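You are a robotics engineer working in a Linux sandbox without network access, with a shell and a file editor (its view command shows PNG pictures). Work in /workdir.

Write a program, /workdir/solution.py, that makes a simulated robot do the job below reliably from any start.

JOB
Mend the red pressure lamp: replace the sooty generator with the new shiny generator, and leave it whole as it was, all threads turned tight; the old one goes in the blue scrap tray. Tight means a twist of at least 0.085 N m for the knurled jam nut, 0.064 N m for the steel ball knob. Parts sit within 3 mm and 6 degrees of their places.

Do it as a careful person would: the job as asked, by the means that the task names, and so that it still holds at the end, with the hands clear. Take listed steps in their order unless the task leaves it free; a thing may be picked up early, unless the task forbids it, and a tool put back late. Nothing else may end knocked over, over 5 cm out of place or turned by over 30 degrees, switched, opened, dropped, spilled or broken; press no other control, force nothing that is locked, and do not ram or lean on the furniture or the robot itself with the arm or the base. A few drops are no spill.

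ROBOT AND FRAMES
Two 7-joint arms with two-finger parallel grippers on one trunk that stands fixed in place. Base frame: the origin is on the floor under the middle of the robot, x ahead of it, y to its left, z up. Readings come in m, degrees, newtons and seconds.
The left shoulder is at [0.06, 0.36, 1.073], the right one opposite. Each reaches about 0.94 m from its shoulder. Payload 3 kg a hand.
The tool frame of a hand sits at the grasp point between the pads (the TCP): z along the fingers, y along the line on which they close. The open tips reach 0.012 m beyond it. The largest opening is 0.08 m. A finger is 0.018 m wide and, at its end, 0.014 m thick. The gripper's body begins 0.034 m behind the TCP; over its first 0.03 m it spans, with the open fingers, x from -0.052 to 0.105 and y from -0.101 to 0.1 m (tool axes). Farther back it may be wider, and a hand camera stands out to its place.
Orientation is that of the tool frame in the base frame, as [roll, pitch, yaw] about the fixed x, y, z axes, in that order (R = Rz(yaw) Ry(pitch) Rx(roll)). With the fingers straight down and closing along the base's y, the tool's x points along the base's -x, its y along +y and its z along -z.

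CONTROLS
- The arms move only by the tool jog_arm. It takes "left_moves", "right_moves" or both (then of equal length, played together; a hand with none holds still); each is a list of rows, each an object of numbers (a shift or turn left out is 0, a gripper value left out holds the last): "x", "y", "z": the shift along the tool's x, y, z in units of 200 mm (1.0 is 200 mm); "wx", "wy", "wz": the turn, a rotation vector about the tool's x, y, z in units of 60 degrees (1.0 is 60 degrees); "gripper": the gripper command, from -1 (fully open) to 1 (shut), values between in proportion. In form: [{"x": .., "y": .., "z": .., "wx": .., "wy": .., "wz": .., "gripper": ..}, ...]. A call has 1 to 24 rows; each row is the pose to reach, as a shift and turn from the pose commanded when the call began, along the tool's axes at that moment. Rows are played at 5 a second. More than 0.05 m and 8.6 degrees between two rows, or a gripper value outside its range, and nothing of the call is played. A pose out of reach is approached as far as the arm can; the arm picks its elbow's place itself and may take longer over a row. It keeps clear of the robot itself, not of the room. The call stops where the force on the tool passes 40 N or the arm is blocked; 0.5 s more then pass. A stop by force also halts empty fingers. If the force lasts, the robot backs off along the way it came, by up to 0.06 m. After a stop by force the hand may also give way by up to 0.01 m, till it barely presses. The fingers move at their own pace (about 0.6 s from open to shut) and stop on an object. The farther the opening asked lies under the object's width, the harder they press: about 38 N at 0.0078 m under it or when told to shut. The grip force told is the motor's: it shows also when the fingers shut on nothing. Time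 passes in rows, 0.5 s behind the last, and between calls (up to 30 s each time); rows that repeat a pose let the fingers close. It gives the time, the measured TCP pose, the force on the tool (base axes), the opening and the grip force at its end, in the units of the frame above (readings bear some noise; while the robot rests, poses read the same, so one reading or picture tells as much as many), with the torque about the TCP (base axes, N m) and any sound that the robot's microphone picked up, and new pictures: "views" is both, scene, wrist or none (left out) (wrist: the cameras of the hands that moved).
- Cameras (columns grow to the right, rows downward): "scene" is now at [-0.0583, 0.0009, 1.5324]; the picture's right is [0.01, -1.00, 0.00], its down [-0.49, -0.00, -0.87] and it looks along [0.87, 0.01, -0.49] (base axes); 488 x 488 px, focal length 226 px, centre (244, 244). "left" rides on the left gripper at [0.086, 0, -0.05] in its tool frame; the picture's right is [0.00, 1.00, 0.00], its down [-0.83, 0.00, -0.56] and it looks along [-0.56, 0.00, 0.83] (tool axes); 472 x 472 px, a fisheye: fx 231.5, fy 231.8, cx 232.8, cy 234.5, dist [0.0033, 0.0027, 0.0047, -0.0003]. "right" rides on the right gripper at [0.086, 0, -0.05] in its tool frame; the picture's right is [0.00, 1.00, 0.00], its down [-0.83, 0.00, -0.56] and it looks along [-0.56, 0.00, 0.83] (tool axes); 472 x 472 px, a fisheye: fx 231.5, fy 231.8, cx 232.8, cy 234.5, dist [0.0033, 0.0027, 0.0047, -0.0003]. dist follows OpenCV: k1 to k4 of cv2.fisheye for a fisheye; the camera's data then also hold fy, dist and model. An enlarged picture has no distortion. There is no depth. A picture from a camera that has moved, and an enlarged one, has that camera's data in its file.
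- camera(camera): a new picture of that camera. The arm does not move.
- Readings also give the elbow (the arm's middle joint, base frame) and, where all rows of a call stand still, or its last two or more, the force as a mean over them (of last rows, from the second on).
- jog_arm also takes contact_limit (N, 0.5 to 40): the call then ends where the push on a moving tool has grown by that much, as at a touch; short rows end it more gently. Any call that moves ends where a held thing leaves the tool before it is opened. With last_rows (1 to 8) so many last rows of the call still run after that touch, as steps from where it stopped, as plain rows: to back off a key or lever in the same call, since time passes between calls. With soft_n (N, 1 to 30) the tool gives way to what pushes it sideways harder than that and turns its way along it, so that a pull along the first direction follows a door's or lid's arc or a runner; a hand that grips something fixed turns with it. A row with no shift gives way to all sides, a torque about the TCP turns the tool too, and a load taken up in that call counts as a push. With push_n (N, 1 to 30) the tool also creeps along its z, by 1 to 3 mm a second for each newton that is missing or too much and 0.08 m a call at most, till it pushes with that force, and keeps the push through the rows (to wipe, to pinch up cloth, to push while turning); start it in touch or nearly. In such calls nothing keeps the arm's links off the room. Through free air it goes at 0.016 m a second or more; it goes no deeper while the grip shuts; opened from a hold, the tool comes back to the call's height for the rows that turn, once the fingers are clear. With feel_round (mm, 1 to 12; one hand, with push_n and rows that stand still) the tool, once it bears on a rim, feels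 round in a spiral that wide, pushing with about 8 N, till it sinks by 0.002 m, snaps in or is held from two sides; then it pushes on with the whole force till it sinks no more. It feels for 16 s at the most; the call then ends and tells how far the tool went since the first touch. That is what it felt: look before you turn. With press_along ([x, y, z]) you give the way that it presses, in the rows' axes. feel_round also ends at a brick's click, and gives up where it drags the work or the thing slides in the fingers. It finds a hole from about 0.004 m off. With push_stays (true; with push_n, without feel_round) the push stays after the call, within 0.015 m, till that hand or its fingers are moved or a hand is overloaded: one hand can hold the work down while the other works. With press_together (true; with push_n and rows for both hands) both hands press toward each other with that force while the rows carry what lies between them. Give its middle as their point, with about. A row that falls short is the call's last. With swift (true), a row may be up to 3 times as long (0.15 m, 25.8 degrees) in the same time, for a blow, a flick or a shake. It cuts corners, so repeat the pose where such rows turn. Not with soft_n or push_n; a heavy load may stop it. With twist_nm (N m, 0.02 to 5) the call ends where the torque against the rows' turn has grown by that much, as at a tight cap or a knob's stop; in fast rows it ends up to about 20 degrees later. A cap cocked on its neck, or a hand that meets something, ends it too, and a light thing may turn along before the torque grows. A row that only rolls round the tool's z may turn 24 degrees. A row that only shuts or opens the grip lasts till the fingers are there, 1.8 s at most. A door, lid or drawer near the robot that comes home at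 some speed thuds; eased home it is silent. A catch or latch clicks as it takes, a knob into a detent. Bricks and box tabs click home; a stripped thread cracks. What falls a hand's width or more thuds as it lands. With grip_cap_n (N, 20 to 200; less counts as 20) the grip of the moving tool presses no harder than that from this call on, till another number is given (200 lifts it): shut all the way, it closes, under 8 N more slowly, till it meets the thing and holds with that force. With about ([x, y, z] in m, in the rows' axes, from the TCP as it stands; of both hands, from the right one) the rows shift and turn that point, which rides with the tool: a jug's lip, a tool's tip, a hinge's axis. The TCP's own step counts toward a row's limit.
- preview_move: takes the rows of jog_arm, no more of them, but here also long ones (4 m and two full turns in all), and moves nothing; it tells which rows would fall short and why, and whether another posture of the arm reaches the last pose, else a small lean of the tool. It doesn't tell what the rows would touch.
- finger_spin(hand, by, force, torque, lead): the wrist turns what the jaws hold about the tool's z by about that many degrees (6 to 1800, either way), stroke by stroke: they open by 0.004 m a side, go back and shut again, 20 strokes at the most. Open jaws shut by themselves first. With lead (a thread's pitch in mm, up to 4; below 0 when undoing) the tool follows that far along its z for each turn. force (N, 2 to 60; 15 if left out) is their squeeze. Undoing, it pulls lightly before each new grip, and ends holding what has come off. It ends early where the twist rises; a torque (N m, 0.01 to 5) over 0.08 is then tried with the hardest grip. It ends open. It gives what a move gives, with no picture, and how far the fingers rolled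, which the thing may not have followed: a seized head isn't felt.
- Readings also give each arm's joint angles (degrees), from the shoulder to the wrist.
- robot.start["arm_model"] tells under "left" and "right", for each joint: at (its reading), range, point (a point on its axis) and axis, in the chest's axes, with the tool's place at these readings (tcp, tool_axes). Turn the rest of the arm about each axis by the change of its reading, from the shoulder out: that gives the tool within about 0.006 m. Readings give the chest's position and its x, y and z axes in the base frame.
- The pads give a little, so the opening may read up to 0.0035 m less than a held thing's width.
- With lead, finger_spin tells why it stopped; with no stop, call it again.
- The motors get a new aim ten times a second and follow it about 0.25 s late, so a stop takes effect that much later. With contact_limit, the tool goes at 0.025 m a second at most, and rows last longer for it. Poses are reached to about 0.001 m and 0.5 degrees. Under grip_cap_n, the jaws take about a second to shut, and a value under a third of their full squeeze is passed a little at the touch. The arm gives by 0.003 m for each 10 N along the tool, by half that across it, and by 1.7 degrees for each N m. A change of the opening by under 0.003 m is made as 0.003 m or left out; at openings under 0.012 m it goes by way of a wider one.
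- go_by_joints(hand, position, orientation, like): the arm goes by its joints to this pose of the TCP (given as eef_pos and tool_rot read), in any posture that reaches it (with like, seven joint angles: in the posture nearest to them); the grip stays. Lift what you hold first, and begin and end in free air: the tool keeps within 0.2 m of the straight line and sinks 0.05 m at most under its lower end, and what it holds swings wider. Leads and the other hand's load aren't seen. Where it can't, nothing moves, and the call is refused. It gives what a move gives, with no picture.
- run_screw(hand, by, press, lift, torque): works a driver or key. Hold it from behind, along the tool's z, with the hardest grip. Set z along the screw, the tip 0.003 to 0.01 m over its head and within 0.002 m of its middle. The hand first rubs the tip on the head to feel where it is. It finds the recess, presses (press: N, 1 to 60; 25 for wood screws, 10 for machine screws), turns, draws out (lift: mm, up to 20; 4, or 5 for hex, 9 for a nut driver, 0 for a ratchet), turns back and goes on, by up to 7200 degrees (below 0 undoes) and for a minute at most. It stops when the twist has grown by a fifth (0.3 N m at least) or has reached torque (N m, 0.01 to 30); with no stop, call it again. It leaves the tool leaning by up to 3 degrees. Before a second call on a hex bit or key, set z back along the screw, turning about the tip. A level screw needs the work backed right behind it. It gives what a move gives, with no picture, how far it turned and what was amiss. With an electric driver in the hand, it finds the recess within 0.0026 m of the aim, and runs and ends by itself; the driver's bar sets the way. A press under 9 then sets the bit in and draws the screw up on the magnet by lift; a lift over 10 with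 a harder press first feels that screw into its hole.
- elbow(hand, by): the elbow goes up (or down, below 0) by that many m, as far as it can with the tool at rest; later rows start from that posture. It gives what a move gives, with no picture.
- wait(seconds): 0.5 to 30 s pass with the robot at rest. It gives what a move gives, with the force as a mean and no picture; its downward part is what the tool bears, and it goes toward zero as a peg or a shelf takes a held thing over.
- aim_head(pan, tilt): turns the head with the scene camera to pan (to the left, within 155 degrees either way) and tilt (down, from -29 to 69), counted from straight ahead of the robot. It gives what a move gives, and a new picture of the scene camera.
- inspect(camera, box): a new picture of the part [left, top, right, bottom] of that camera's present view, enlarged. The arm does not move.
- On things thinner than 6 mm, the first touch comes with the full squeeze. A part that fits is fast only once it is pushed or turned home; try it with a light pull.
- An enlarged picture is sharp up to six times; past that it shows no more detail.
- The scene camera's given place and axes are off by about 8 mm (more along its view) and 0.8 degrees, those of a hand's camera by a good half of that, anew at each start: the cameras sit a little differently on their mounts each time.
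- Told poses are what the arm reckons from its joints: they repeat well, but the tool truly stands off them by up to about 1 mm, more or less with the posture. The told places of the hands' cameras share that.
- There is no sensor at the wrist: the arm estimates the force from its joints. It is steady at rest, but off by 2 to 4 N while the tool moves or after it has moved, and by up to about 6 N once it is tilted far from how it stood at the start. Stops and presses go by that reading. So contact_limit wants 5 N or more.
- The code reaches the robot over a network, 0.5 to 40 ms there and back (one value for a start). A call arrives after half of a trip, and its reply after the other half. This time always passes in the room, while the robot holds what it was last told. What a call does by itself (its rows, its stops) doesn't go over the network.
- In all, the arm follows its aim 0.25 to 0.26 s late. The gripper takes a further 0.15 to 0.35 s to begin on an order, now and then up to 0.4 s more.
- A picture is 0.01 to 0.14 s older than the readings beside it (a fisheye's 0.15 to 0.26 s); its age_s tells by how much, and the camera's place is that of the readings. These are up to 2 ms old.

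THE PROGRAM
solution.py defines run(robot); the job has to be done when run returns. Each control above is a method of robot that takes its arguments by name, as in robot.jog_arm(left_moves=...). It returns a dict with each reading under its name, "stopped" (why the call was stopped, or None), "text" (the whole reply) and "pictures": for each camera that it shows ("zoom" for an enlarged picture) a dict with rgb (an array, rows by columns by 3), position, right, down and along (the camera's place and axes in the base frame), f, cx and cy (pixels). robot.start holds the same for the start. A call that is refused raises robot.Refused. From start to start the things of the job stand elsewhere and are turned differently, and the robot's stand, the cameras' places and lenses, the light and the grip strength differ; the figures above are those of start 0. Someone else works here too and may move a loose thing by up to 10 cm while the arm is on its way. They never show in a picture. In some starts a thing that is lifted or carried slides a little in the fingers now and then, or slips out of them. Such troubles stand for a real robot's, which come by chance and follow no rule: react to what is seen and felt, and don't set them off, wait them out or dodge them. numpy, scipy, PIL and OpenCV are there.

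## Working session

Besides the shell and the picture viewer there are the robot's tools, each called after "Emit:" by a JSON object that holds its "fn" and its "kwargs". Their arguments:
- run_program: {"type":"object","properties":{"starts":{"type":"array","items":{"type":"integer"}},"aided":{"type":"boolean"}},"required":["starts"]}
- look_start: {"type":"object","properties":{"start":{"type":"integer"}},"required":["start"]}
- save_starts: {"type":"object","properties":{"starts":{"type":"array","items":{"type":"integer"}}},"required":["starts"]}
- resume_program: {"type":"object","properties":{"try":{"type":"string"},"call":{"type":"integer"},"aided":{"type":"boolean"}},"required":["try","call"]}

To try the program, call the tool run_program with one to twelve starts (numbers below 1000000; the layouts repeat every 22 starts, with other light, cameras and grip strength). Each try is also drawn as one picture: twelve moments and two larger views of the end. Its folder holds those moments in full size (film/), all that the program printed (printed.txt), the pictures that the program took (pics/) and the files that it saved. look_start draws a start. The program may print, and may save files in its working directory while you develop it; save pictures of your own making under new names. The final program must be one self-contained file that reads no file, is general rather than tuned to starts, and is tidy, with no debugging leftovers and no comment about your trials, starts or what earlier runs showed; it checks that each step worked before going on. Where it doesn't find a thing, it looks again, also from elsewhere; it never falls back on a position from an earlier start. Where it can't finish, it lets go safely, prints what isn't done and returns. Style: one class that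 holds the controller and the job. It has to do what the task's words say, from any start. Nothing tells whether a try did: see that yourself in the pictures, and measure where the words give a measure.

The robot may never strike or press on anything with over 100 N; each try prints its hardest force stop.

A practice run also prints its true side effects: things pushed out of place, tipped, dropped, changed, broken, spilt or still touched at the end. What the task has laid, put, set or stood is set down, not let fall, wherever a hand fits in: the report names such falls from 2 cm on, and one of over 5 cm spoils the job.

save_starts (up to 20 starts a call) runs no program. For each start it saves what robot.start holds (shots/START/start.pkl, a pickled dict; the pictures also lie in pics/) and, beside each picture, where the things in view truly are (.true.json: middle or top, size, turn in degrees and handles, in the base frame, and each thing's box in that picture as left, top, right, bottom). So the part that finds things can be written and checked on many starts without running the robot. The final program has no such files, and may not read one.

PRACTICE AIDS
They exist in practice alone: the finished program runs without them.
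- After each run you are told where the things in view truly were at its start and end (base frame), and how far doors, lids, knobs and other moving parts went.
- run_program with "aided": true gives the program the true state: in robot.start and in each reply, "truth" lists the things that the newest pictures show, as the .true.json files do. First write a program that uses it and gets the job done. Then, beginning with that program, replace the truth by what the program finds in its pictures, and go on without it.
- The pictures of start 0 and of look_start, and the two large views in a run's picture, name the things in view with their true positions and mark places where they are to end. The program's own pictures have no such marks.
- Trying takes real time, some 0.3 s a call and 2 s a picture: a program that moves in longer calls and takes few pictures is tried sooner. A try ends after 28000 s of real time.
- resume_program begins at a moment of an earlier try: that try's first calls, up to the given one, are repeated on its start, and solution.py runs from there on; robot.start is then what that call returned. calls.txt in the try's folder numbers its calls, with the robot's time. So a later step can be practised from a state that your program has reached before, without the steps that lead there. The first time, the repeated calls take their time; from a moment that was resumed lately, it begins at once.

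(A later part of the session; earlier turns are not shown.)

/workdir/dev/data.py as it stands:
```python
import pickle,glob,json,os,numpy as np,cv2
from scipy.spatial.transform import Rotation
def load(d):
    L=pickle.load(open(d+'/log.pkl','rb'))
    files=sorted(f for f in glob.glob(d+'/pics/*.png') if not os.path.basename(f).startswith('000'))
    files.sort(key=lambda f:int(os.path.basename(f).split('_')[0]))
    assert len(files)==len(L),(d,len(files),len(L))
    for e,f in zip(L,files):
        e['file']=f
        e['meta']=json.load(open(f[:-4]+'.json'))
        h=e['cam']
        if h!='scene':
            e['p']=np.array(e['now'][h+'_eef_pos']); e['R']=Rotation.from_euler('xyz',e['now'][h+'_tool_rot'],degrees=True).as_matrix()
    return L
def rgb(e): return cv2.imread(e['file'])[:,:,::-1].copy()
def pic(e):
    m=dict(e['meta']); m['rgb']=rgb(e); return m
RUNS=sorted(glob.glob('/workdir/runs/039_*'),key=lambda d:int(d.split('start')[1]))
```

```bash
cd /workdir; cat dev/dims.py; cat dev/ba1.py; cat tools/sel.py; cat tools/mont.py; ls runs | tail -30; ls runs/039_*start0*/ ; cat runs/039_*start0/printed.txt | cut -c1-170 | head -150
```

```text
from ev import *
from shapes import SHAPES
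import sys,copy
def fits(key,name,idxs,spread,runs=data.RUNS,shape=None,off=None):
    out=[]
    for d in runs:
        for i in idxs:
            if i>=len(LOG[d]) or LOG[d][i]['tag']!=LOG[data.RUNS[0]][i]['tag'] or (d.endswith('start1') and i in (56,57,58,59)): continue
            e=LOG[d][i]; v=V(e,M[d]); c,yaw=foot(e,name)
            if off is not None: c=off(c,yaw,d)
            g=np.r_[c,0,0,yaw,M[d]]; sp=np.r_[spread,np.zeros(12-len(spread))]
            st,s=vis.locate(v,shape or SHAPES[key],g,sp)
            out.append((d,i,v,g,st,s))
    return out
def tune(key,F,fixz=False):
    sh=SHAPES[key]
    for kind in ('rings','rods'):
        for j,rz in enumerate(sh.get(kind,[])):
            x=np.array(rz,float)
            if kind=='rings': U=np.eye(2)
            else:
                ax=np.abs(x[4:]-x[1:4]).argmax(); U=[np.eye(7)[0]] if x[0] else []
                if ax!=2 or not x[0]: U+=[np.eye(7)[1+k]+np.eye(7)[4+k] for k in range(3) if k!=ax]
                U=np.array(U)
            nfree=len(U)
            for reach in (3,2,1.5,1.5):
                A=[];b=[];w=[]
                for d,i,v,g,st,s in F:
                    def dr(x): return vis.drawn(v,{kind:[x],'solids':sh.get('solids',[])},st[None])
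                    p,n,wt,_=dr(x); gap,cl=vis.nearest_edges(v,p[0],n[0],reach)
                    J=[]
                    for k in range(nfree):
                        y=x+1e-4*U[k]; p2=dr(y)[0]
                        J.append(((p2-p)[0]*n[0]).sum(1)/1e-4 if p2.shape==p.shape else 0*gap)
                    A.append(np.array(J).T); b.append(gap); w.append(wt[0]*cl/(1+(gap/reach*1.5)**2)**2)
                A=np.vstack(A);b=np.concatenate(b);w=np.concatenate(w)
                x+=np.linalg.solve((A.T*w)@A+20*np.eye(nfree),(A.T*w)@b)@U
            sup=np.mean([vis.support(v,{kind:[x],'solids':sh.get('solids',[])},st[None])[0] for d,i,v,g,st,s in F])
            print('  ',key,kind,rz,'->',x,'support %.2f'%sup)
def report(F):
    for i in sorted({f[1] for f in F}):
        G=[f for f in F if f[1]==i]; e=np.array([f[4]-f[3] for f in G])[:,:6]*[1000,1000,1000,1,1,1]; s=np.array([f[5] for f in G])
        print('  pic',i,LOG[G[0][0]][i]['tag'][:22].ljust(22),'mean',e.mean(0),'sd',e.std(0),'max %.1f'%np.abs(e[:,:3]).max(),'sup %.2f min %.2f'%(s.mean(),s.min()))
def tw(a): return np.array([np.cos(np.radians(a)),np.sin(np.radians(a)),0])
JOBS={'gallery':('red lamp fount',[28,33,37,42,52,61],None),'socket':('red lamp fount',[37,38,42,52,53,54],None),
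 'stub':('red lamp fount',[52,53,54],lambda c,y,d:c-.027*tw(y)),
 'cup':('preheater cup',[34,35,37,42,52,63,62],None),'burner':('tarnished burner',[28,29,30,31,32,66,68,69,70],None),'stud':('tarnished burner',[20,84,85,24],None),'nut':('knurled jam nut',[38,40,56,58,61],None),'knob':('steel ball knob',[9,11,17,7,82,18,84],None),
 'globe':('dusty glass globe',[23,24,25,72,74,66],None),'hood':('red enamel hood',[20,77,21,79,9,3],None),'generator':('shiny generator',[51,53,54,61,62],None),
 'block':('red lamp fount',[27,31,32,72],lambda c,y,d:np.array([*LOG[d][1]['T']['steel ball knob']['centre'][:2],.832])+[.055,.16,0])}
if __name__=='__main__':
    for key in sys.argv[1:]:
        name,idxs,off=JOBS[key]
        F=fits(key,name,idxs,[.003,.003,0],off=off); print(key); report(F); tune(key,F)
        sheet([overlay(f[2],SHAPES[key],f[4],txt='%d %.2f'%(f[1],f[5]),size=310) for f in F if f[0].endswith('start3')],6,'/workdir/pics/o_%s.png'%key)
import data,vis,numpy as np,cv2,pickle
from scipy.optimize import least_squares
np.set_printoptions(precision=2,suppress=True,linewidth=200)
def V(e): return vis.make_view(data.pic(e),e['p'],e['now'][e['cam']+'_opening'])
def ring(c,r,n=120):
    a=np.arange(n)*2*np.pi/n
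    return c+r*np.c_[np.cos(a),np.sin(a),0*a]
def normals(u):
    t=np.roll(u,-1,0)-np.roll(u,1,0); t/=np.linalg.norm(t,axis=1)[:,None]
    return np.c_[t[:,1],-t[:,0]]
def red(v):
    im=cv2.GaussianBlur(v['rgb'].astype(np.float32),(0,0),.8)
    return im
out={}
for d in data.RUNS:
    L=data.load(d); views=[V(e) for e in L if e['tag']=='calib']
    c0=np.array([*L[1]['T']['steel ball knob']['centre'][:2],1.046])
    x=np.r_[np.zeros(6),c0,.0655]
    for w in (40,25,12,6,3,3):
        obs=[]
        for v in views:
            u=vis.project(v,x[:6],ring(x[6:9],x[9])); n=normals(u)
            s=np.arange(-w,w+.1,.5)
            pr=vis.sample(red(v),u[:,None]+n[:,None]*s[:,None])
            if w>6:
                rr=(pr[...,0]-pr[...,1])/(pr[...,0]+10); g=np.abs(np.gradient(np.clip(rr,.35,.65),axis=1))
            else: g=np.linalg.norm(np.gradient(pr,axis=1),axis=2)
            k=np.clip(g.argmax(1),1,len(s)-2); i=np.arange(len(u))
            a,b,c=g[i,k-1],g[i,k],g[i,k+1]
            o=s[k]+.5*np.clip(.5*(a-c)/(a-2*b+c-1e-9),-1,1)
            obs.append((u+n*o[:,None],n,b>(.02 if w>6 else 3)))
        def res(x):
            r=[(((vis.project(v,x[:6],ring(x[6:9],x[9]))-q)*n).sum(1))[ok] for v,(q,n,ok) in zip(views,obs)]
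            return np.r_[np.concatenate(r),x[:3]/.005*.3,x[3:6]/.5*.3]
        s=least_squares(res,x,loss='cauchy',f_scale=max(.5,w/8),x_scale=[.001]*3+[.3]*3+[.001]*4); x=s.x
    print(d[-7:],x[:3]*1000,x[3:6],(x[6:9]-c0)*1000,'r %.2f'%(x[9]*1000),'med %.2f'%np.median(np.abs(s.fun)))
    out[d]=x
pickle.dump(out,open('ba1.pkl','wb'))
import sys,subprocess
sys.path.insert(0,'/workdir/dev')
import data
# sel.py out cols size start:idx,idx ...
out,cols,size=sys.argv[1:4]; fs=[]
for a in sys.argv[4:]:
    st,idx=a.split(':')
    for s in (st.split(',') if st!='all' else [d.split('start')[1] for d in data.RUNS]):
        L=data.load('/workdir/runs/039_start'+s)
        fs+=[L[int(i)]['file'] for i in idx.split(',') if int(i)<len(L)]
subprocess.run(['python','/workdir/tools/mont.py',out,cols,size]+fs)
import sys
from PIL import Image
out=sys.argv[1]; cols=int(sys.argv[2]); fs=sys.argv[3:]
S=488
if fs[0].isdigit(): S=int(fs[0]); fs=fs[1:]
rows=(len(fs)+cols-1)//cols
W=Image.new('RGB',(S*cols,S*rows))
for i,f in enumerate(fs):
    im=Image.open(f).convert("RGB"); im=im.rotate(180) if __import__("os").environ.get("ROT") else im; s=S/max(im.size); im=im.resize((int(im.size[0]*s),int(im.size[1]*s)),Image.LANCZOS)
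    W.paste(im,(S*(i%cols),S*(i//cols)))
W.save(out)
023_start2
024_start2
025_start2
026_start2
027_start2
028_start2
029_start2
030_start2
031_start2
032_start2
033_start2
034_start2
035_start2
036_start2
037_start16
037_start7
038_start2
039_start0
039_start1
039_start10
039_start11
039_start12
039_start14
039_start3
039_start4
039_start5
039_start6
039_start8
039_start9
040_start6
calls.txt
film
film.png
log.pkl
pics
printed.txt
solution.py
1 home t 1.9 [0.5002, -0.2998, 1.1504] F [0.4, 1.5, 0.3] op 0.0801 0.0 q [24, -35, -19, 148, 8, 41, -39]
       steel ball knob [0.755, 0.16, 1.103] -90.0 0 [1.092, 1.115] foot-tcp [  0.1  -0.3 -45.6]
48 spin -800.0 t 106.7 [0.7547, 0.16, 1.1087] F [-1.5, 3.2, -0.1] op 0.0385 0.0 q [19, 33, -5, 65, 2, 81, 95]
49 spin -730.0 t 168.8 [0.7548, 0.1602, 1.1106] F [-0.5, 0.7, -1.0] op 0.0385 0.1 q [22, 34, -9, 64, 5, 82, 104]
      !! stopped 50 it has come off its thread and is still held
50 spin -720.0 t 228.1 [0.7546, 0.1596, 1.1171] F [-1.5, 1.8, -1.8] op 0.0244 18.2 q [22, 34, -10, 63, 5, 83, 104]
       steel ball knob [0.74, 0.29, 1.139] -179.0 1 [1.128, 1.151] foot-tcp [  0.3  -0.5 -14.2]
54 held t 235.8 [0.7397, 0.2905, 1.1422] F [1.7, -0.9, 0.2] op 0.0242 36.6 q [-3, 24, 12, 76, -4, 81, -81]
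       steel ball knob [0.74, 0.292, 0.863] -180.0 0 [0.851, 0.875] foot-tcp [  0.3  -0.2 -14.7]
58 held t 240.8 [0.7397, 0.2922, 0.8657] F [-1.3, 2.3, -0.1] op 0.0242 36.7 q [-3, 38, 10, 95, -8, 47, -79]
NO CONTACT
60 set steel ball knob dz -0.6 t 243.7 [0.7396, 0.2899, 0.8461] F [-2.7, 1.7, 4.9] op 0.0242 36.4 q [-3, 40, 10, 95, -8, 46, -79]
       red enamel hood [0.755, 0.16, 1.064] -90.0 0 [1.038, 1.091] foot-tcp [  0.3   0.6 -89.2]
70 grip red enamel hood t 255.6 [0.7552, 0.16, 1.0819] F [-1.5, 2.7, 0.7] op 0.0574 22.2 q [10, 34, 9, 69, -5, 78, -26]
       red enamel hood [0.708, 0.381, 1.142] -115.0 0 [1.115, 1.169] foot-tcp [ -0.5   0.1 -44.4]
75 held t 261.3 [0.7085, 0.3809, 1.1594] F [-0.2, 0.9, -2.4] op 0.0574 21.9 q [-8, 16, 7, 84, -2, 80, -70]
       red enamel hood [0.709, 0.379, 0.879] -115.0 0 [0.852, 0.906] foot-tcp [ -0.1  -0.4 -44.4]
79 held t 266.4 [0.7091, 0.3794, 0.8964] F [-0.1, 2.2, -1.0] op 0.0574 22.2 q [-7, 29, 6, 105, -4, 46, -69]
81 set red enamel hood dz -0.6 t 269.8 [0.708, 0.3803, 0.8758] F [-3.5, 2.9, 1.3] op 0.0574 22.0 q [-8, 31, 6, 105, -4, 44, -69]
       lamp [0.754 0.16  0.832] 0.0 0
       dusty glass globe [0.755, 0.16, 0.995] -90.0 0 [0.945, 1.045] foot-tcp [  31.4  -35.8 -158.2]
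94 grip dusty glass globe t 285.8 [0.7242, 0.1962, 1.0432] F [-3.5, 1.6, 0.1] op 0.004 37.0 q [12, 18, 10, 107, -61, 49, -80]
       dusty glass globe [0.811, 0.321, 1.169] -97.0 1 [1.118, 1.22] foot-tcp [ 25.3 -40.3 -98.9]
98 held t 291.3 [0.7857, 0.3613, 1.2169] F [-2.1, -0.2, -4.3] op 0.004 37.4 q [-3, 11, 6, 97, -40, 39, -123]
       dusty glass globe [0.81, 0.32, 0.923] -97.0 1 [0.872, 0.974] foot-tcp [ 25.6 -39.9 -98.3]
102 held t 303.5 [0.7844, 0.3599, 0.9703] F [-3.1, 2.6, -0.6] op 0.004 36.9 q [3, 27, -4, 106, -70, 20, -88]
104 set dusty glass globe dz 0.0 t 307.7 [0.7843, 0.3603, 0.9303] F [-1.7, 1.6, -0.1] op 0.004 37.0 q [5, 31, -7, 104, -76, 18, -80]
       lamp [0.754 0.16  0.832] 0.0 0
       tarnished burner [0.742, 0.16, 1.024] -90.0 0 [0.945, 1.103] foot-tcp [  -0.2    0.3 -180.9]
121 grip tarnished burner t 326.6 [0.7549, 0.16, 1.0758] F [-1.1, 4.9, 0.6] op 0.0055 38.1 q [16, 33, 0, 70, 0, 77, 16]
122  t 329.5 [0.6783, 0.0715, 0.9863] F [2.1, 0.1, 0.7] op 0.0 26.1 q [68, 37, -34, 96, 132, 14, -115]
124 touch t 335.6 [0.7407, 0.1235, 0.9615] F [2.0, 1.4, 1.1] op 0.0 26.1 q [60, 53, -29, 74, 118, 11, -98]
125 press t 336.3 [0.7409, 0.1235, 0.9616] F [2.0, 0.8, 5.9] op 0.0 26.2 q [60, 53, -29, 74, 116, 11, -96]
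      !! 126 heard: pop
126 popped t 338.2 [0.7547, 0.1598, 1.088] F [-1.8, 1.3, -3.4] op 0.0055 38.2 q [16, 33, 0, 68, 0, 78, 16]
       tarnished burner [0.742, 0.16, 1.052] -89.0 0 [0.973, 1.131] foot-tcp [-3.000e-01  1.000e-01 -1.307e+02]
132 held t 345.9 [0.755, 0.1601, 1.1037] F [-0.9, 2.0, -0.7] op 0.0055 37.9 q [16, 33, 0, 66, 0, 81, 16]
       tarnished burner [0.798, 0.32, 1.053] -90.0 0 [0.973, 1.132] foot-tcp [-2.000e-01 -1.000e-01 -1.308e+02]
136 held t 350.0 [0.8109, 0.3201, 1.1038] F [-0.1, 2.9, 1.7] op 0.0055 37.9 q [4, 43, -2, 49, 2, 88, 2]
       tarnished burner [0.798, 0.32, 0.964] -89.0 0 [0.884, 1.043] foot-tcp [   0.4   -0.2 -131.3]
140 held t 355.8 [0.8103, 0.3204, 1.0153] F [-1.6, 2.3, -1.9] op 0.0055 38.0 q [4, 41, -2, 66, 1, 73, 2]
NO CONTACT
142 set tarnished burner dz -0.8 t 360.3 [0.8094, 0.3201, 0.9655] F [-2.6, 3.9, 4.1] op 0.0055 37.5 q [4, 43, -2, 70, 2, 67, 2]
       lamp [0.754 0.16  0.832] 0.0 0
       preheater cup [0.728, 0.16, 0.984] -90.0 0 [0.978, 0.991] foot-tcp [ -0.3   1.2 -80.4]
155 grip preheater cup t 372.1 [0.7284, 0.1597, 0.9985] F [-0.4, 1.9, -1.0] op 0.0255 18.7 q [16, 30, 1, 87, 0, 63, 17]
       preheater cup [0.783, 0.159, 1.053] -90.0 0 [1.047, 1.06] foot-tcp [  0.6  -0.3 -20.1]
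159 held t 376.0 [0.7824, 0.1593, 1.0671] F [0.1, 3.3, -1.6] op 0.0255 18.4 q [15, 41, 1, 60, -1, 80, 16]
       preheater cup [0.782, 0.16, 0.973] -90.0 0 [0.967, 0.98] foot-tcp [  0.5  -0.4 -20.2]
163 held t 379.1 [0.7815, 0.1604, 0.9872] F [-1.9, 2.9, -1.3] op 0.0255 18.6 q [15, 42, 1, 69, -1, 69, 16]
165 set preheater cup dz 0.6 t 382.4 [0.7816, 0.1607, 0.9678] F [-1.4, 0.6, 2.5] op 0.0255 18.4 q [15, 43, 1, 70, 0, 67, 16]
       lamp [0.754 0.16  0.832] 0.0 0
       knurled jam nut [0.728, 0.16, 0.963] -90.0 0 [0.948, 0.978] foot-tcp [  0.1  -0.1 -92.2]
180 stroke 0 t 402.1 [0.727, 0.1605, 0.9699] F [-4.6, 3.8, -0.1] op 0.0205 18.9 q [28, 33, -2, 92, -50, 65, -65]
208 stroke 7 t 456.4 [0.727, 0.1608, 0.9716] F [-3.8, 2.2, -0.2] op 0.0198 18.0 q [29, 33, -3, 92, -49, 64, -66]
236 stroke 14 t 511.9 [0.7269, 0.1601, 0.9727] F [-3.9, 1.4, -3.5] op 0.0205 18.6 q [27, 33, -1, 92, -51, 66, -65]
264 stroke 21 t 567.0 [0.7268, 0.1597, 0.976] F [-1.9, 2.9, 1.3] op 0.0207 17.6 q [26, 33, 1, 91, -51, 66, -65]
       lamp [0.754 0.161 0.832] 3.0 0
       knurled jam nut [0.727, 0.16, 0.968] 61.0 0 [0.953, 0.983] foot-tcp [ -0.7  -0.7 -22.3]
       knurled jam nut [0.665, 0.27, 1.056] 41.0 0 [1.041, 1.071] foot-tcp [  0.1   0.3 -24.6]
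276 held t 581.2 [0.6649, 0.2697, 1.0656] F [0.0, 2.4, -1.8] op 0.0202 30.2 q [4, 2, -2, 132, -58, 2, -120]
       knurled jam nut [0.665, 0.269, 0.876] 41.0 0 [0.861, 0.892] foot-tcp [ -0.1  -0.1 -25.1]
280 held t 590.6 [0.6651, 0.2691, 0.8861] F [2.8, 2.6, -1.3] op 0.0202 30.6 q [-4, 24, 8, 117, -140, 8, -39]
282 set knurled jam nut dz -0.2 t 594.3 [0.6653, 0.2704, 0.8569] F [0.1, 1.6, -2.0] op 0.0202 30.7 q [-6, 28, 11, 116, -145, 11, -36]
       lamp [0.754 0.161 0.832] 3.0 0
291  t 606.1 [0.7078, 0.1365, 1.0073] F [1.7, 0.2, 1.8] op 0.0299 0.0 q [59, 42, -26, 85, 135, 23, -125]
295 grip old t 609.4 [0.7274, 0.1597, 1.0035] F [2.1, 1.7, 1.6] op 0.0048 38.1 q [58, 48, -25, 75, 132, 20, -119]
       sooty generator [0.727, 0.16, 1.018] -86.0 0 [0.977, 1.059] foot-tcp [ -0.9   0.5 -55.2]
298 held t 612.1 [0.7279, 0.1595, 1.0322] F [1.9, 1.3, 1.4] op 0.0048 38.0 q [58, 46, -25, 76, 126, 19, -114]
300 over t 616.0 [0.6752, -0.0305, 1.0712] F [0.1, -0.2, 0.0] op 0.0048 37.9 q [63, 36, -48, 79, 27, 76, -26]
tray {'name': 'scrap', 'top': [0.81, -0.045, 0.836], 'size': [0.119, 0.084], 'yaw': -90.0}
302 lay t 617.9 [0.8095, -0.0447, 0.9868] F [0.1, -0.1, 0.0] op 0.0048 37.7 q [39, 63, -36, 40, 21, 76, -70]
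tray {'name': 'scrap', 'top': [0.81, -0.045, 0.836], 'size': [0.119, 0.084], 'yaw': -90.0}
       sooty generator [0.81, -0.057, 0.983] -16.0 78 [0.967, 0.998] foot-tcp [  0.7 -12.5 -19.3]
305 held t 618.9 [0.8093, -0.0445, 0.9863] F [0.5, -0.3, 0.2] op 0.0048 37.3 q [39, 63, -36, 40, 21, 76, -70]
307 laid t 628.1 [0.8101, -0.0314, 0.8523] F [1.2, 0.4, -0.3] op 0.0048 37.6 q [40, 74, -36, 40, 25, 67, -68]
       sooty generator [0.81, -0.045, 0.849] -15.0 78 [0.833, 0.864] foot-tcp [  0.2 -13.3 -19.3]
309 held t 629.1 [0.8098, -0.0317, 0.8523] F [0.6, 0.1, -0.8] op 0.0048 38.2 q [40, 74, -36, 42, 25, 66, -69]
   CHANGED 312 scrap [0.81, -0.046, 0.836] -> [0.802, -0.046, 0.836] -90.0 -90.0 None
   CHANGED 312 blue scrap tray [0.81, -0.046, 0.843] -> [0.802, -0.046, 0.843] -90.0 -90.0 0
       sooty generator [0.805, -0.043, 0.84] 1.0 92 [0.832, 0.849] foot-tcp [  -5.2  -11.1 -198. ]
       shiny generator [0.695, 0.025, 0.877] -90.0 0 [0.836, 0.918] foot-tcp [   0.8    0.4 -101.5]
324 grip shiny generator t 649.2 [0.6954, 0.0252, 0.8968] F [-2.1, 3.1, -0.8] op 0.0053 38.1 q [37, 42, -12, 84, 10, 55, 82]
       lamp [0.754 0.161 0.832] 3.0 0
       shiny generator [0.727, 0.159, 1.023] -90.0 0 [0.982, 1.064] foot-tcp [  0.3  -0.1 -60.2]
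331 held t 655.5 [0.7267, 0.1591, 1.0422] F [-1.3, 2.4, -1.5] op 0.0053 37.8 q [29, 29, -16, 84, 8, 69, 72]
       shiny generator [0.727, 0.16, 1.009] -90.0 0 [0.968, 1.049] foot-tcp [  0.5  -0.4 -60.1]
335 held t 657.9 [0.7265, 0.1604, 1.0281] F [-2.4, 1.8, -1.7] op 0.0053 38.0 q [29, 29, -16, 85, 8, 66, 72]
337 set shiny generator dz 0.6 t 661.2 [0.7269, 0.1599, 1.0087] F [-1.1, 1.9, -1.7] op 0.0053 37.5 q [29, 30, -15, 86, 8, 64, 72]
       knurled jam nut [0.666, 0.27, 0.847] 41.0 0 [0.832, 0.862] foot-tcp [  0.6  -0.4 -74.3]
350 grip knurled jam nut t 679.5 [0.6659, 0.2702, 0.8558] F [0.9, 2.1, -1.0] op 0.0205 29.8 q [-5, 28, 11, 117, -146, 12, -35]
       lamp [0.754 0.161 0.832] 3.0 0
       knurled jam nut [0.727, 0.159, 1.063] 102.0 1 [1.048, 1.078] foot-tcp [ -0.2  -0.5 -23.5]
356 held t 686.5 [0.7272, 0.1595, 1.0715] F [-3.4, 2.2, -1.1] op 0.0202 29.8 q [26, 27, 1, 87, -48, 73, -73]
       knurled jam nut [0.728, 0.16, 1.029] 103.0 1 [1.013, 1.044] foot-tcp [  0.3   0.1 -24.2]
360 held t 690.1 [0.7277, 0.1599, 1.0372] F [-5.4, 2.1, 0.0] op 0.0202 29.8 q [26, 28, 1, 89, -49, 70, -70]
362 set knurled jam nut dz -1.2 t 695.0 [0.7268, 0.1602, 0.9765] F [-3.6, 1.6, 1.4] op 0.0202 29.6 q [26, 32, 0, 92, -51, 66, -65]
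363 stroke 0 t 697.6 [0.726, 0.1589, 0.9761] F [0.6, 3.2, -4.3] op 0.0202 29.9 q [10, 24, -1, 110, -82, -1, -98]
387 stroke 6 t 742.0 [0.7272, 0.1587, 0.9737] F [1.2, 2.4, -1.9] op 0.0202 18.2 q [10, 25, 0, 110, -84, -1, -97]
411 stroke 12 t 787.9 [0.7261, 0.1597, 0.9725] F [1.1, 2.4, 0.5] op 0.0198 19.5 q [11, 25, -2, 110, -84, -2, -96]
      !! stopped 435 stopped in row 18 (left hand): the torque grew by the amount asked; the commanded pose is now the measured one
435 turned -44.2 t 836.9 [0.7279, 0.1589, 0.9708] F [1.4, 1.1, -3.1] op 0.0202 37.9 q [18, 23, 0, 110, -74, 26, -81]
436 turned -12.0 t 840.0 [0.728, 0.1587, 0.9707] F [1.8, 2.2, -2.6] op 0.0202 38.0 q [15, 23, -1, 111, -81, 14, -85]
436 stroke 18 t 840.0 [0.728, 0.1587, 0.9707] F [1.8, 2.2, -2.6] op 0.0202 38.0 q [15, 23, -1, 111, -81, 14, -85]
      !! stopped 440 stopped in row 18 (left hand): the torque grew by the amount asked; the commanded pose is now the measured one
440 turned -43.3 t 848.2 [0.7277, 0.1589, 0.9707] F [0.0, 1.2, -1.0] op 0.0198 38.0 q [18, 23, 0, 110, -74, 26, -80]
441 turned -12.2 t 851.7 [0.7278, 0.1586, 0.9707] F [0.7, 1.8, -2.7] op 0.0198 38.4 q [15, 23, -1, 111, -81, 15, -84]
441 stroke 19 t 851.7 [0.7278, 0.1586, 0.9707] F [0.7, 1.8, -2.7] op 0.0198 38.4 q [15, 23, -1, 111, -81, 15, -84]
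      !! stopped 445 stopped in row 17 (left hand): the torque grew by the amount asked; the commanded pose is now the measured one
445 turned -37.5 t 859.7 [0.7275, 0.1592, 0.9703] F [-1.0, 0.3, -0.3] op 0.0196 38.0 q [19, 24, 0, 109, -71, 32, -78]
      !! stopped 446 stopped in row 6 (left hand): the torque grew by the amount asked; the commanded pose is now the measured one
446 turned -2.0 t 861.4 [0.7276, 0.1592, 0.9703] F [0.2, 0.8, 0.0] op 0.0198 38.5 q [18, 24, 0, 110, -72, 30, -78]
446 stroke 20 t 861.4 [0.7276, 0.1592, 0.9703] F [0.2, 0.8, 0.0] op 0.0198 38.5 q [18, 24, 0, 110, -72, 30, -78]
   CHANGED 451 preheater cup [0.781, 0.163, 0.954] -> [0.777, 0.157, 0.954] -87.0 -93.0 0
       lamp [0.753 0.157 0.832] -3.0 0
       knurled jam nut [0.726, 0.159, 0.963] 96.0 0 [0.948, 0.978] foot-tcp [  -1.4   -0.9 -124.1]
       lamp [0.753 0.157 0.832] -3.0 0
       preheater cup [0.777, 0.157, 0.954] -93.0 0 [0.947, 0.96] foot-tcp [ -0.3   0.3 -70.1]
463 grip preheater cup t 879.2 [0.7766, 0.1569, 0.9664] F [0.5, 1.5, -0.5] op 0.0257 18.0 q [18, 42, -3, 72, 2, 66, 12]
       preheater cup [0.727, 0.158, 1.055] -93.0 0 [1.048, 1.062] foot-tcp [  0.7  -0.3 -19.6]
467 held t 883.9 [0.7263, 0.1583, 1.0676] F [-0.3, 2.4, 0.2] op 0.0255 17.2 q [19, 27, -2, 81, 1, 72, 13]
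       preheater cup [0.726, 0.159, 1.03] -93.0 1 [1.024, 1.037] foot-tcp [  0.7  -0.2 -18.9]
471 held t 887.2 [0.7253, 0.1592, 1.0429] F [-2.5, 0.2, 1.3] op 0.0255 17.0 q [18, 28, -2, 84, 2, 68, 13]
473 set preheater cup dz 0.1 t 891.6 [0.7252, 0.1578, 0.997] F [0.5, 0.8, 1.8] op 0.0255 17.1 q [19, 30, -2, 88, 1, 63, 13]
       tarnished burner [0.796, 0.32, 0.914] -89.0 0 [0.835, 0.993] foot-tcp [-5.000e-01 -1.000e-01 -1.759e+02]
485 grip tarnished burner t 902.8 [0.8088, 0.3197, 0.9666] F [-1.6, 1.6, -1.9] op 0.0055 38.4 q [6, 43, -5, 69, 4, 68, 2]
       lamp [0.753 0.157 0.832] -3.0 0
       tarnished burner [0.741, 0.158, 1.053] -93.0 0 [0.973, 1.132] foot-tcp [   0.6    0.2 -132. ]
492 held t 910.6 [0.7531, 0.1571, 1.105] F [-0.4, 1.1, -2.4] op 0.0055 37.7 q [18, 33, -2, 66, 1, 81, 13]
       tarnished burner [0.739, 0.157, 1.046] -93.0 0 [0.967, 1.125] foot-tcp [ 1.000e-01  1.000e-01 -1.315e+02]
496 held t 913.0 [0.7516, 0.1562, 1.0985] F [-1.3, 2.1, -1.6] op 0.0055 38.4 q [18, 33, -2, 68, 1, 79, 13]
498 set tarnished burner dz 0.0 t 916.2 [0.7531, 0.1569, 1.0778] F [-0.2, 2.4, 0.4] op 0.0055 37.8 q [17, 33, -2, 70, 1, 77, 13]
      !! 499 heard: snap
499 push t 919.5 [0.7531, 0.1572, 1.0764] F [-5.0, 3.6, 25.5] op 0.0055 38.0 q [17, 33, -2, 71, 1, 75, 13]
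       lamp [0.753 0.157 0.832] -3.0 0
       tarnished burner [0.74, 0.158, 1.024] -94.0 0 [0.945, 1.103] foot-tcp [  -0.6    0.  -206.7]
       dusty glass globe [0.809, 0.32, 0.882] -97.0 0 [0.832, 0.932] foot-tcp [  23.1  -41.8 -157.9]
515 grip dusty glass globe t 937.4 [0.7862, 0.3613, 0.9301] F [-3.9, 2.4, -0.8] op 0.0042 31.7 q [5, 32, -7, 104, -75, 18, -81]
       lamp [0.753 0.157 0.832] -3.0 0
       dusty glass globe [0.752, 0.159, 1.169] -88.0 0 [1.119, 1.22] foot-tcp [ 28.9 -36.6 -98.4]
521 held t 946.3 [0.7231, 0.1956, 1.2174] F [-3.0, 0.8, -5.0] op 0.0042 31.7 q [10, 9, 12, 97, -48, 58, -101]
       dusty glass globe [0.753, 0.156, 1.045] -88.0 0 [0.995, 1.095] foot-tcp [ 29.3 -37.3 -98.3]
525 held t 953.5 [0.7237, 0.1933, 1.0933] F [-1.2, 0.2, -2.3] op 0.0042 32.1 q [11, 14, 10, 106, -57, 48, -87]
527 set dusty glass globe dz -0.1 t 958.2 [0.7234, 0.1942, 1.0432] F [-2.9, 2.6, -1.8] op 0.0042 31.9 q [11, 17, 9, 108, -62, 45, -82]
       red enamel hood [0.708, 0.38, 0.858] -115.0 0 [0.832, 0.885] foot-tcp [ -0.2  -1.3 -89.1]
540 grip red enamel hood t 973.8 [0.708, 0.3804, 0.8756] F [-1.6, 1.2, 2.0] op 0.0574 22.3 q [-5, 31, 4, 105, -3, 44, -70]
       lamp [0.753 0.157 0.832] -3.0 0
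       red enamel hood [0.752, 0.157, 1.143] -93.0 0 [1.117, 1.17] foot-tcp [ -0.5   0.  -43.4]
547 held t 982.0 [0.7525, 0.157, 1.1604] F [-2.2, 3.1, -2.4] op 0.0574 21.7 q [12, 36, 8, 54, -5, 90, -30]
       red enamel hood [0.754, 0.157, 1.094] -94.0 0 [1.068, 1.121] foot-tcp [  0.3   0.7 -43.5]
```

View /workdir/runs/039_start0/film.png

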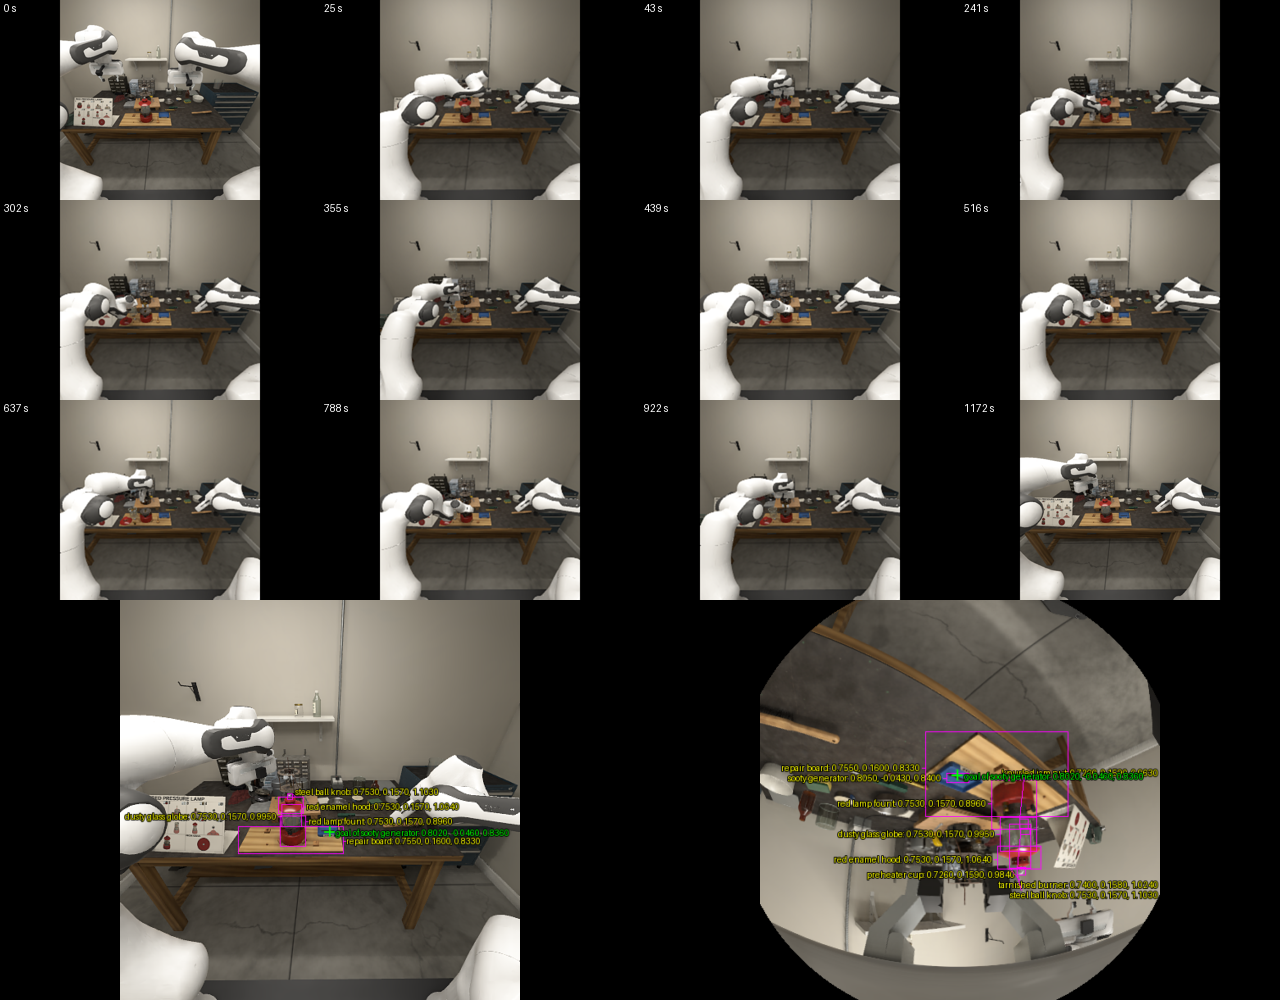

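```bash
cd /workdir; tail -22 runs/039_*start0/printed.txt | cut -c1-170; python tools/sel.py pics/m1.png 4 400 all:0
```

```text
       red enamel hood [0.708, 0.38, 0.858] -115.0 0 [0.832, 0.885] foot-tcp [ -0.2  -1.3 -89.1]
540 grip red enamel hood t 973.8 [0.708, 0.3804, 0.8756] F [-1.6, 1.2, 2.0] op 0.0574 22.3 q [-5, 31, 4, 105, -3, 44, -70]
       lamp [0.753 0.157 0.832] -3.0 0
       red enamel hood [0.752, 0.157, 1.143] -93.0 0 [1.117, 1.17] foot-tcp [ -0.5   0.  -43.4]
547 held t 982.0 [0.7525, 0.157, 1.1604] F [-2.2, 3.1, -2.4] op 0.0574 21.7 q [12, 36, 8, 54, -5, 90, -30]
       red enamel hood [0.754, 0.157, 1.094] -94.0 0 [1.068, 1.121] foot-tcp [  0.3   0.7 -43.5]
551 held t 986.2 [0.7537, 0.1563, 1.1115] F [-1.2, 3.0, 0.3] op 0.0574 22.4 q [11, 34, 8, 65, -4, 82, -30]
553 set red enamel hood dz -0.1 t 989.9 [0.7526, 0.1567, 1.0814] F [-2.5, 1.6, 0.1] op 0.0574 22.1 q [11, 33, 8, 70, -4, 77, -29]
       steel ball knob [0.74, 0.29, 0.843] 180.0 0 [0.832, 0.855] foot-tcp [ -0.1   1.4 -54.9]
565 grip steel ball knob t 1002.1 [0.7403, 0.29, 0.847] F [-0.8, 2.1, -3.2] op 0.0244 22.8 q [-2, 40, 10, 95, -9, 46, -79]
       lamp [0.753 0.157 0.832] -3.0 0
       steel ball knob [0.754, 0.157, 1.134] -90.0 0 [1.122, 1.145] foot-tcp [  0.4  -0.3 -15.4]
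571 held t 1010.7 [0.7536, 0.1573, 1.1374] F [-1.7, 1.4, -3.0] op 0.0244 22.6 q [15, 34, 3, 60, -2, 86, 17]
       steel ball knob [0.753, 0.158, 1.122] -90.0 0 [1.11, 1.133] foot-tcp [  0.4   0.5 -15.2]
575 held t 1013.1 [0.7526, 0.1575, 1.1252] F [-0.3, 0.8, 0.4] op 0.0244 22.7 q [14, 33, 3, 63, -1, 84, 17]
577 set steel ball knob dz -0.2 t 1015.9 [0.753, 0.1571, 1.113] F [2.5, 3.3, -0.6] op 0.0244 23.2 q [15, 33, 3, 64, -2, 82, 17]
578 spin 1080.0 t 1080.3 [0.753, 0.1574, 1.1104] F [-0.9, 2.0, -0.5] op 0.0385 0.0 q [-1, 36, 27, 64, -16, 83, -157]
579 spin 940.0 t 1142.8 [0.7536, 0.1571, 1.1085] F [1.3, 4.1, -0.4] op 0.0385 0.0 q [-4, 37, 32, 65, -20, 83, -196]
      !! stopped 580 the twist at the wrist rose to the torque asked for
580 spin 129.0 t 1168.2 [0.7536, 0.1576, 1.1085] F [0.5, 2.9, -1.4] op 0.0385 0.0 q [4, 34, 18, 66, -11, 81, -103]
   CHANGED 582 steel ball knob [np.float64(0.7534), np.float64(0.1576), np.float64(1.1098000000000003)] -> [0.753, 0.157, 1.103] -90.0 -83.0 0
       steel ball knob [0.753, 0.157, 1.103] -83.0 0 [1.092, 1.115] foot-tcp [ -0.6  -0.6 -16.6]
```

View /workdir/pics/m1.png

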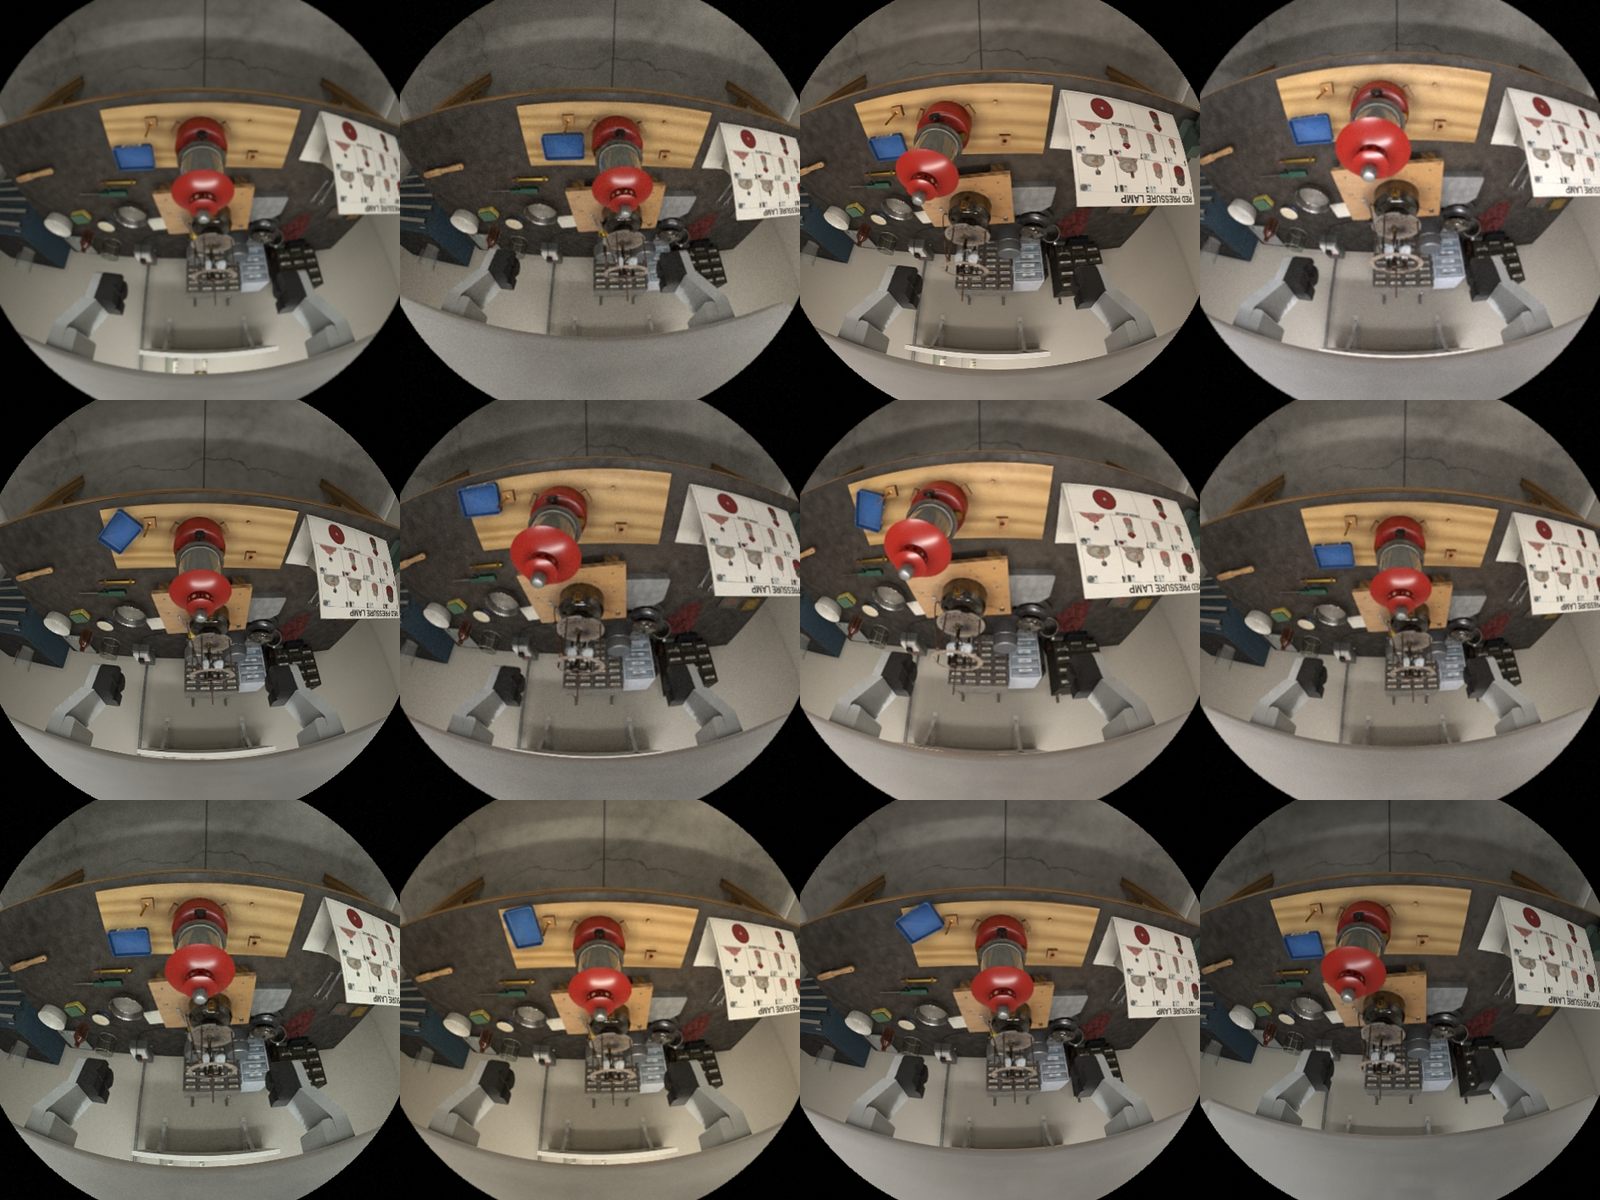

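```bash
cd /workdir; python tools/sel.py pics/m1.png 7 230 3:1,3,5,7,9,11,13,17,18,19,20,21,22,23,24,25,26,27,28,29,30,31,32,33,34,35,36,37,38,39,40,41,42,43,44,45,46,47,48,49,50,51,52,53,54,55,56,57,58; python tools/sel.py pics/m2.png 7 230 3:59,60,61,62,63,64,65,66,67,68,69,70,71,72,73,74,75,76,77,78,79,80,81,82,83,84,85,86
```

```text
(no output)
```

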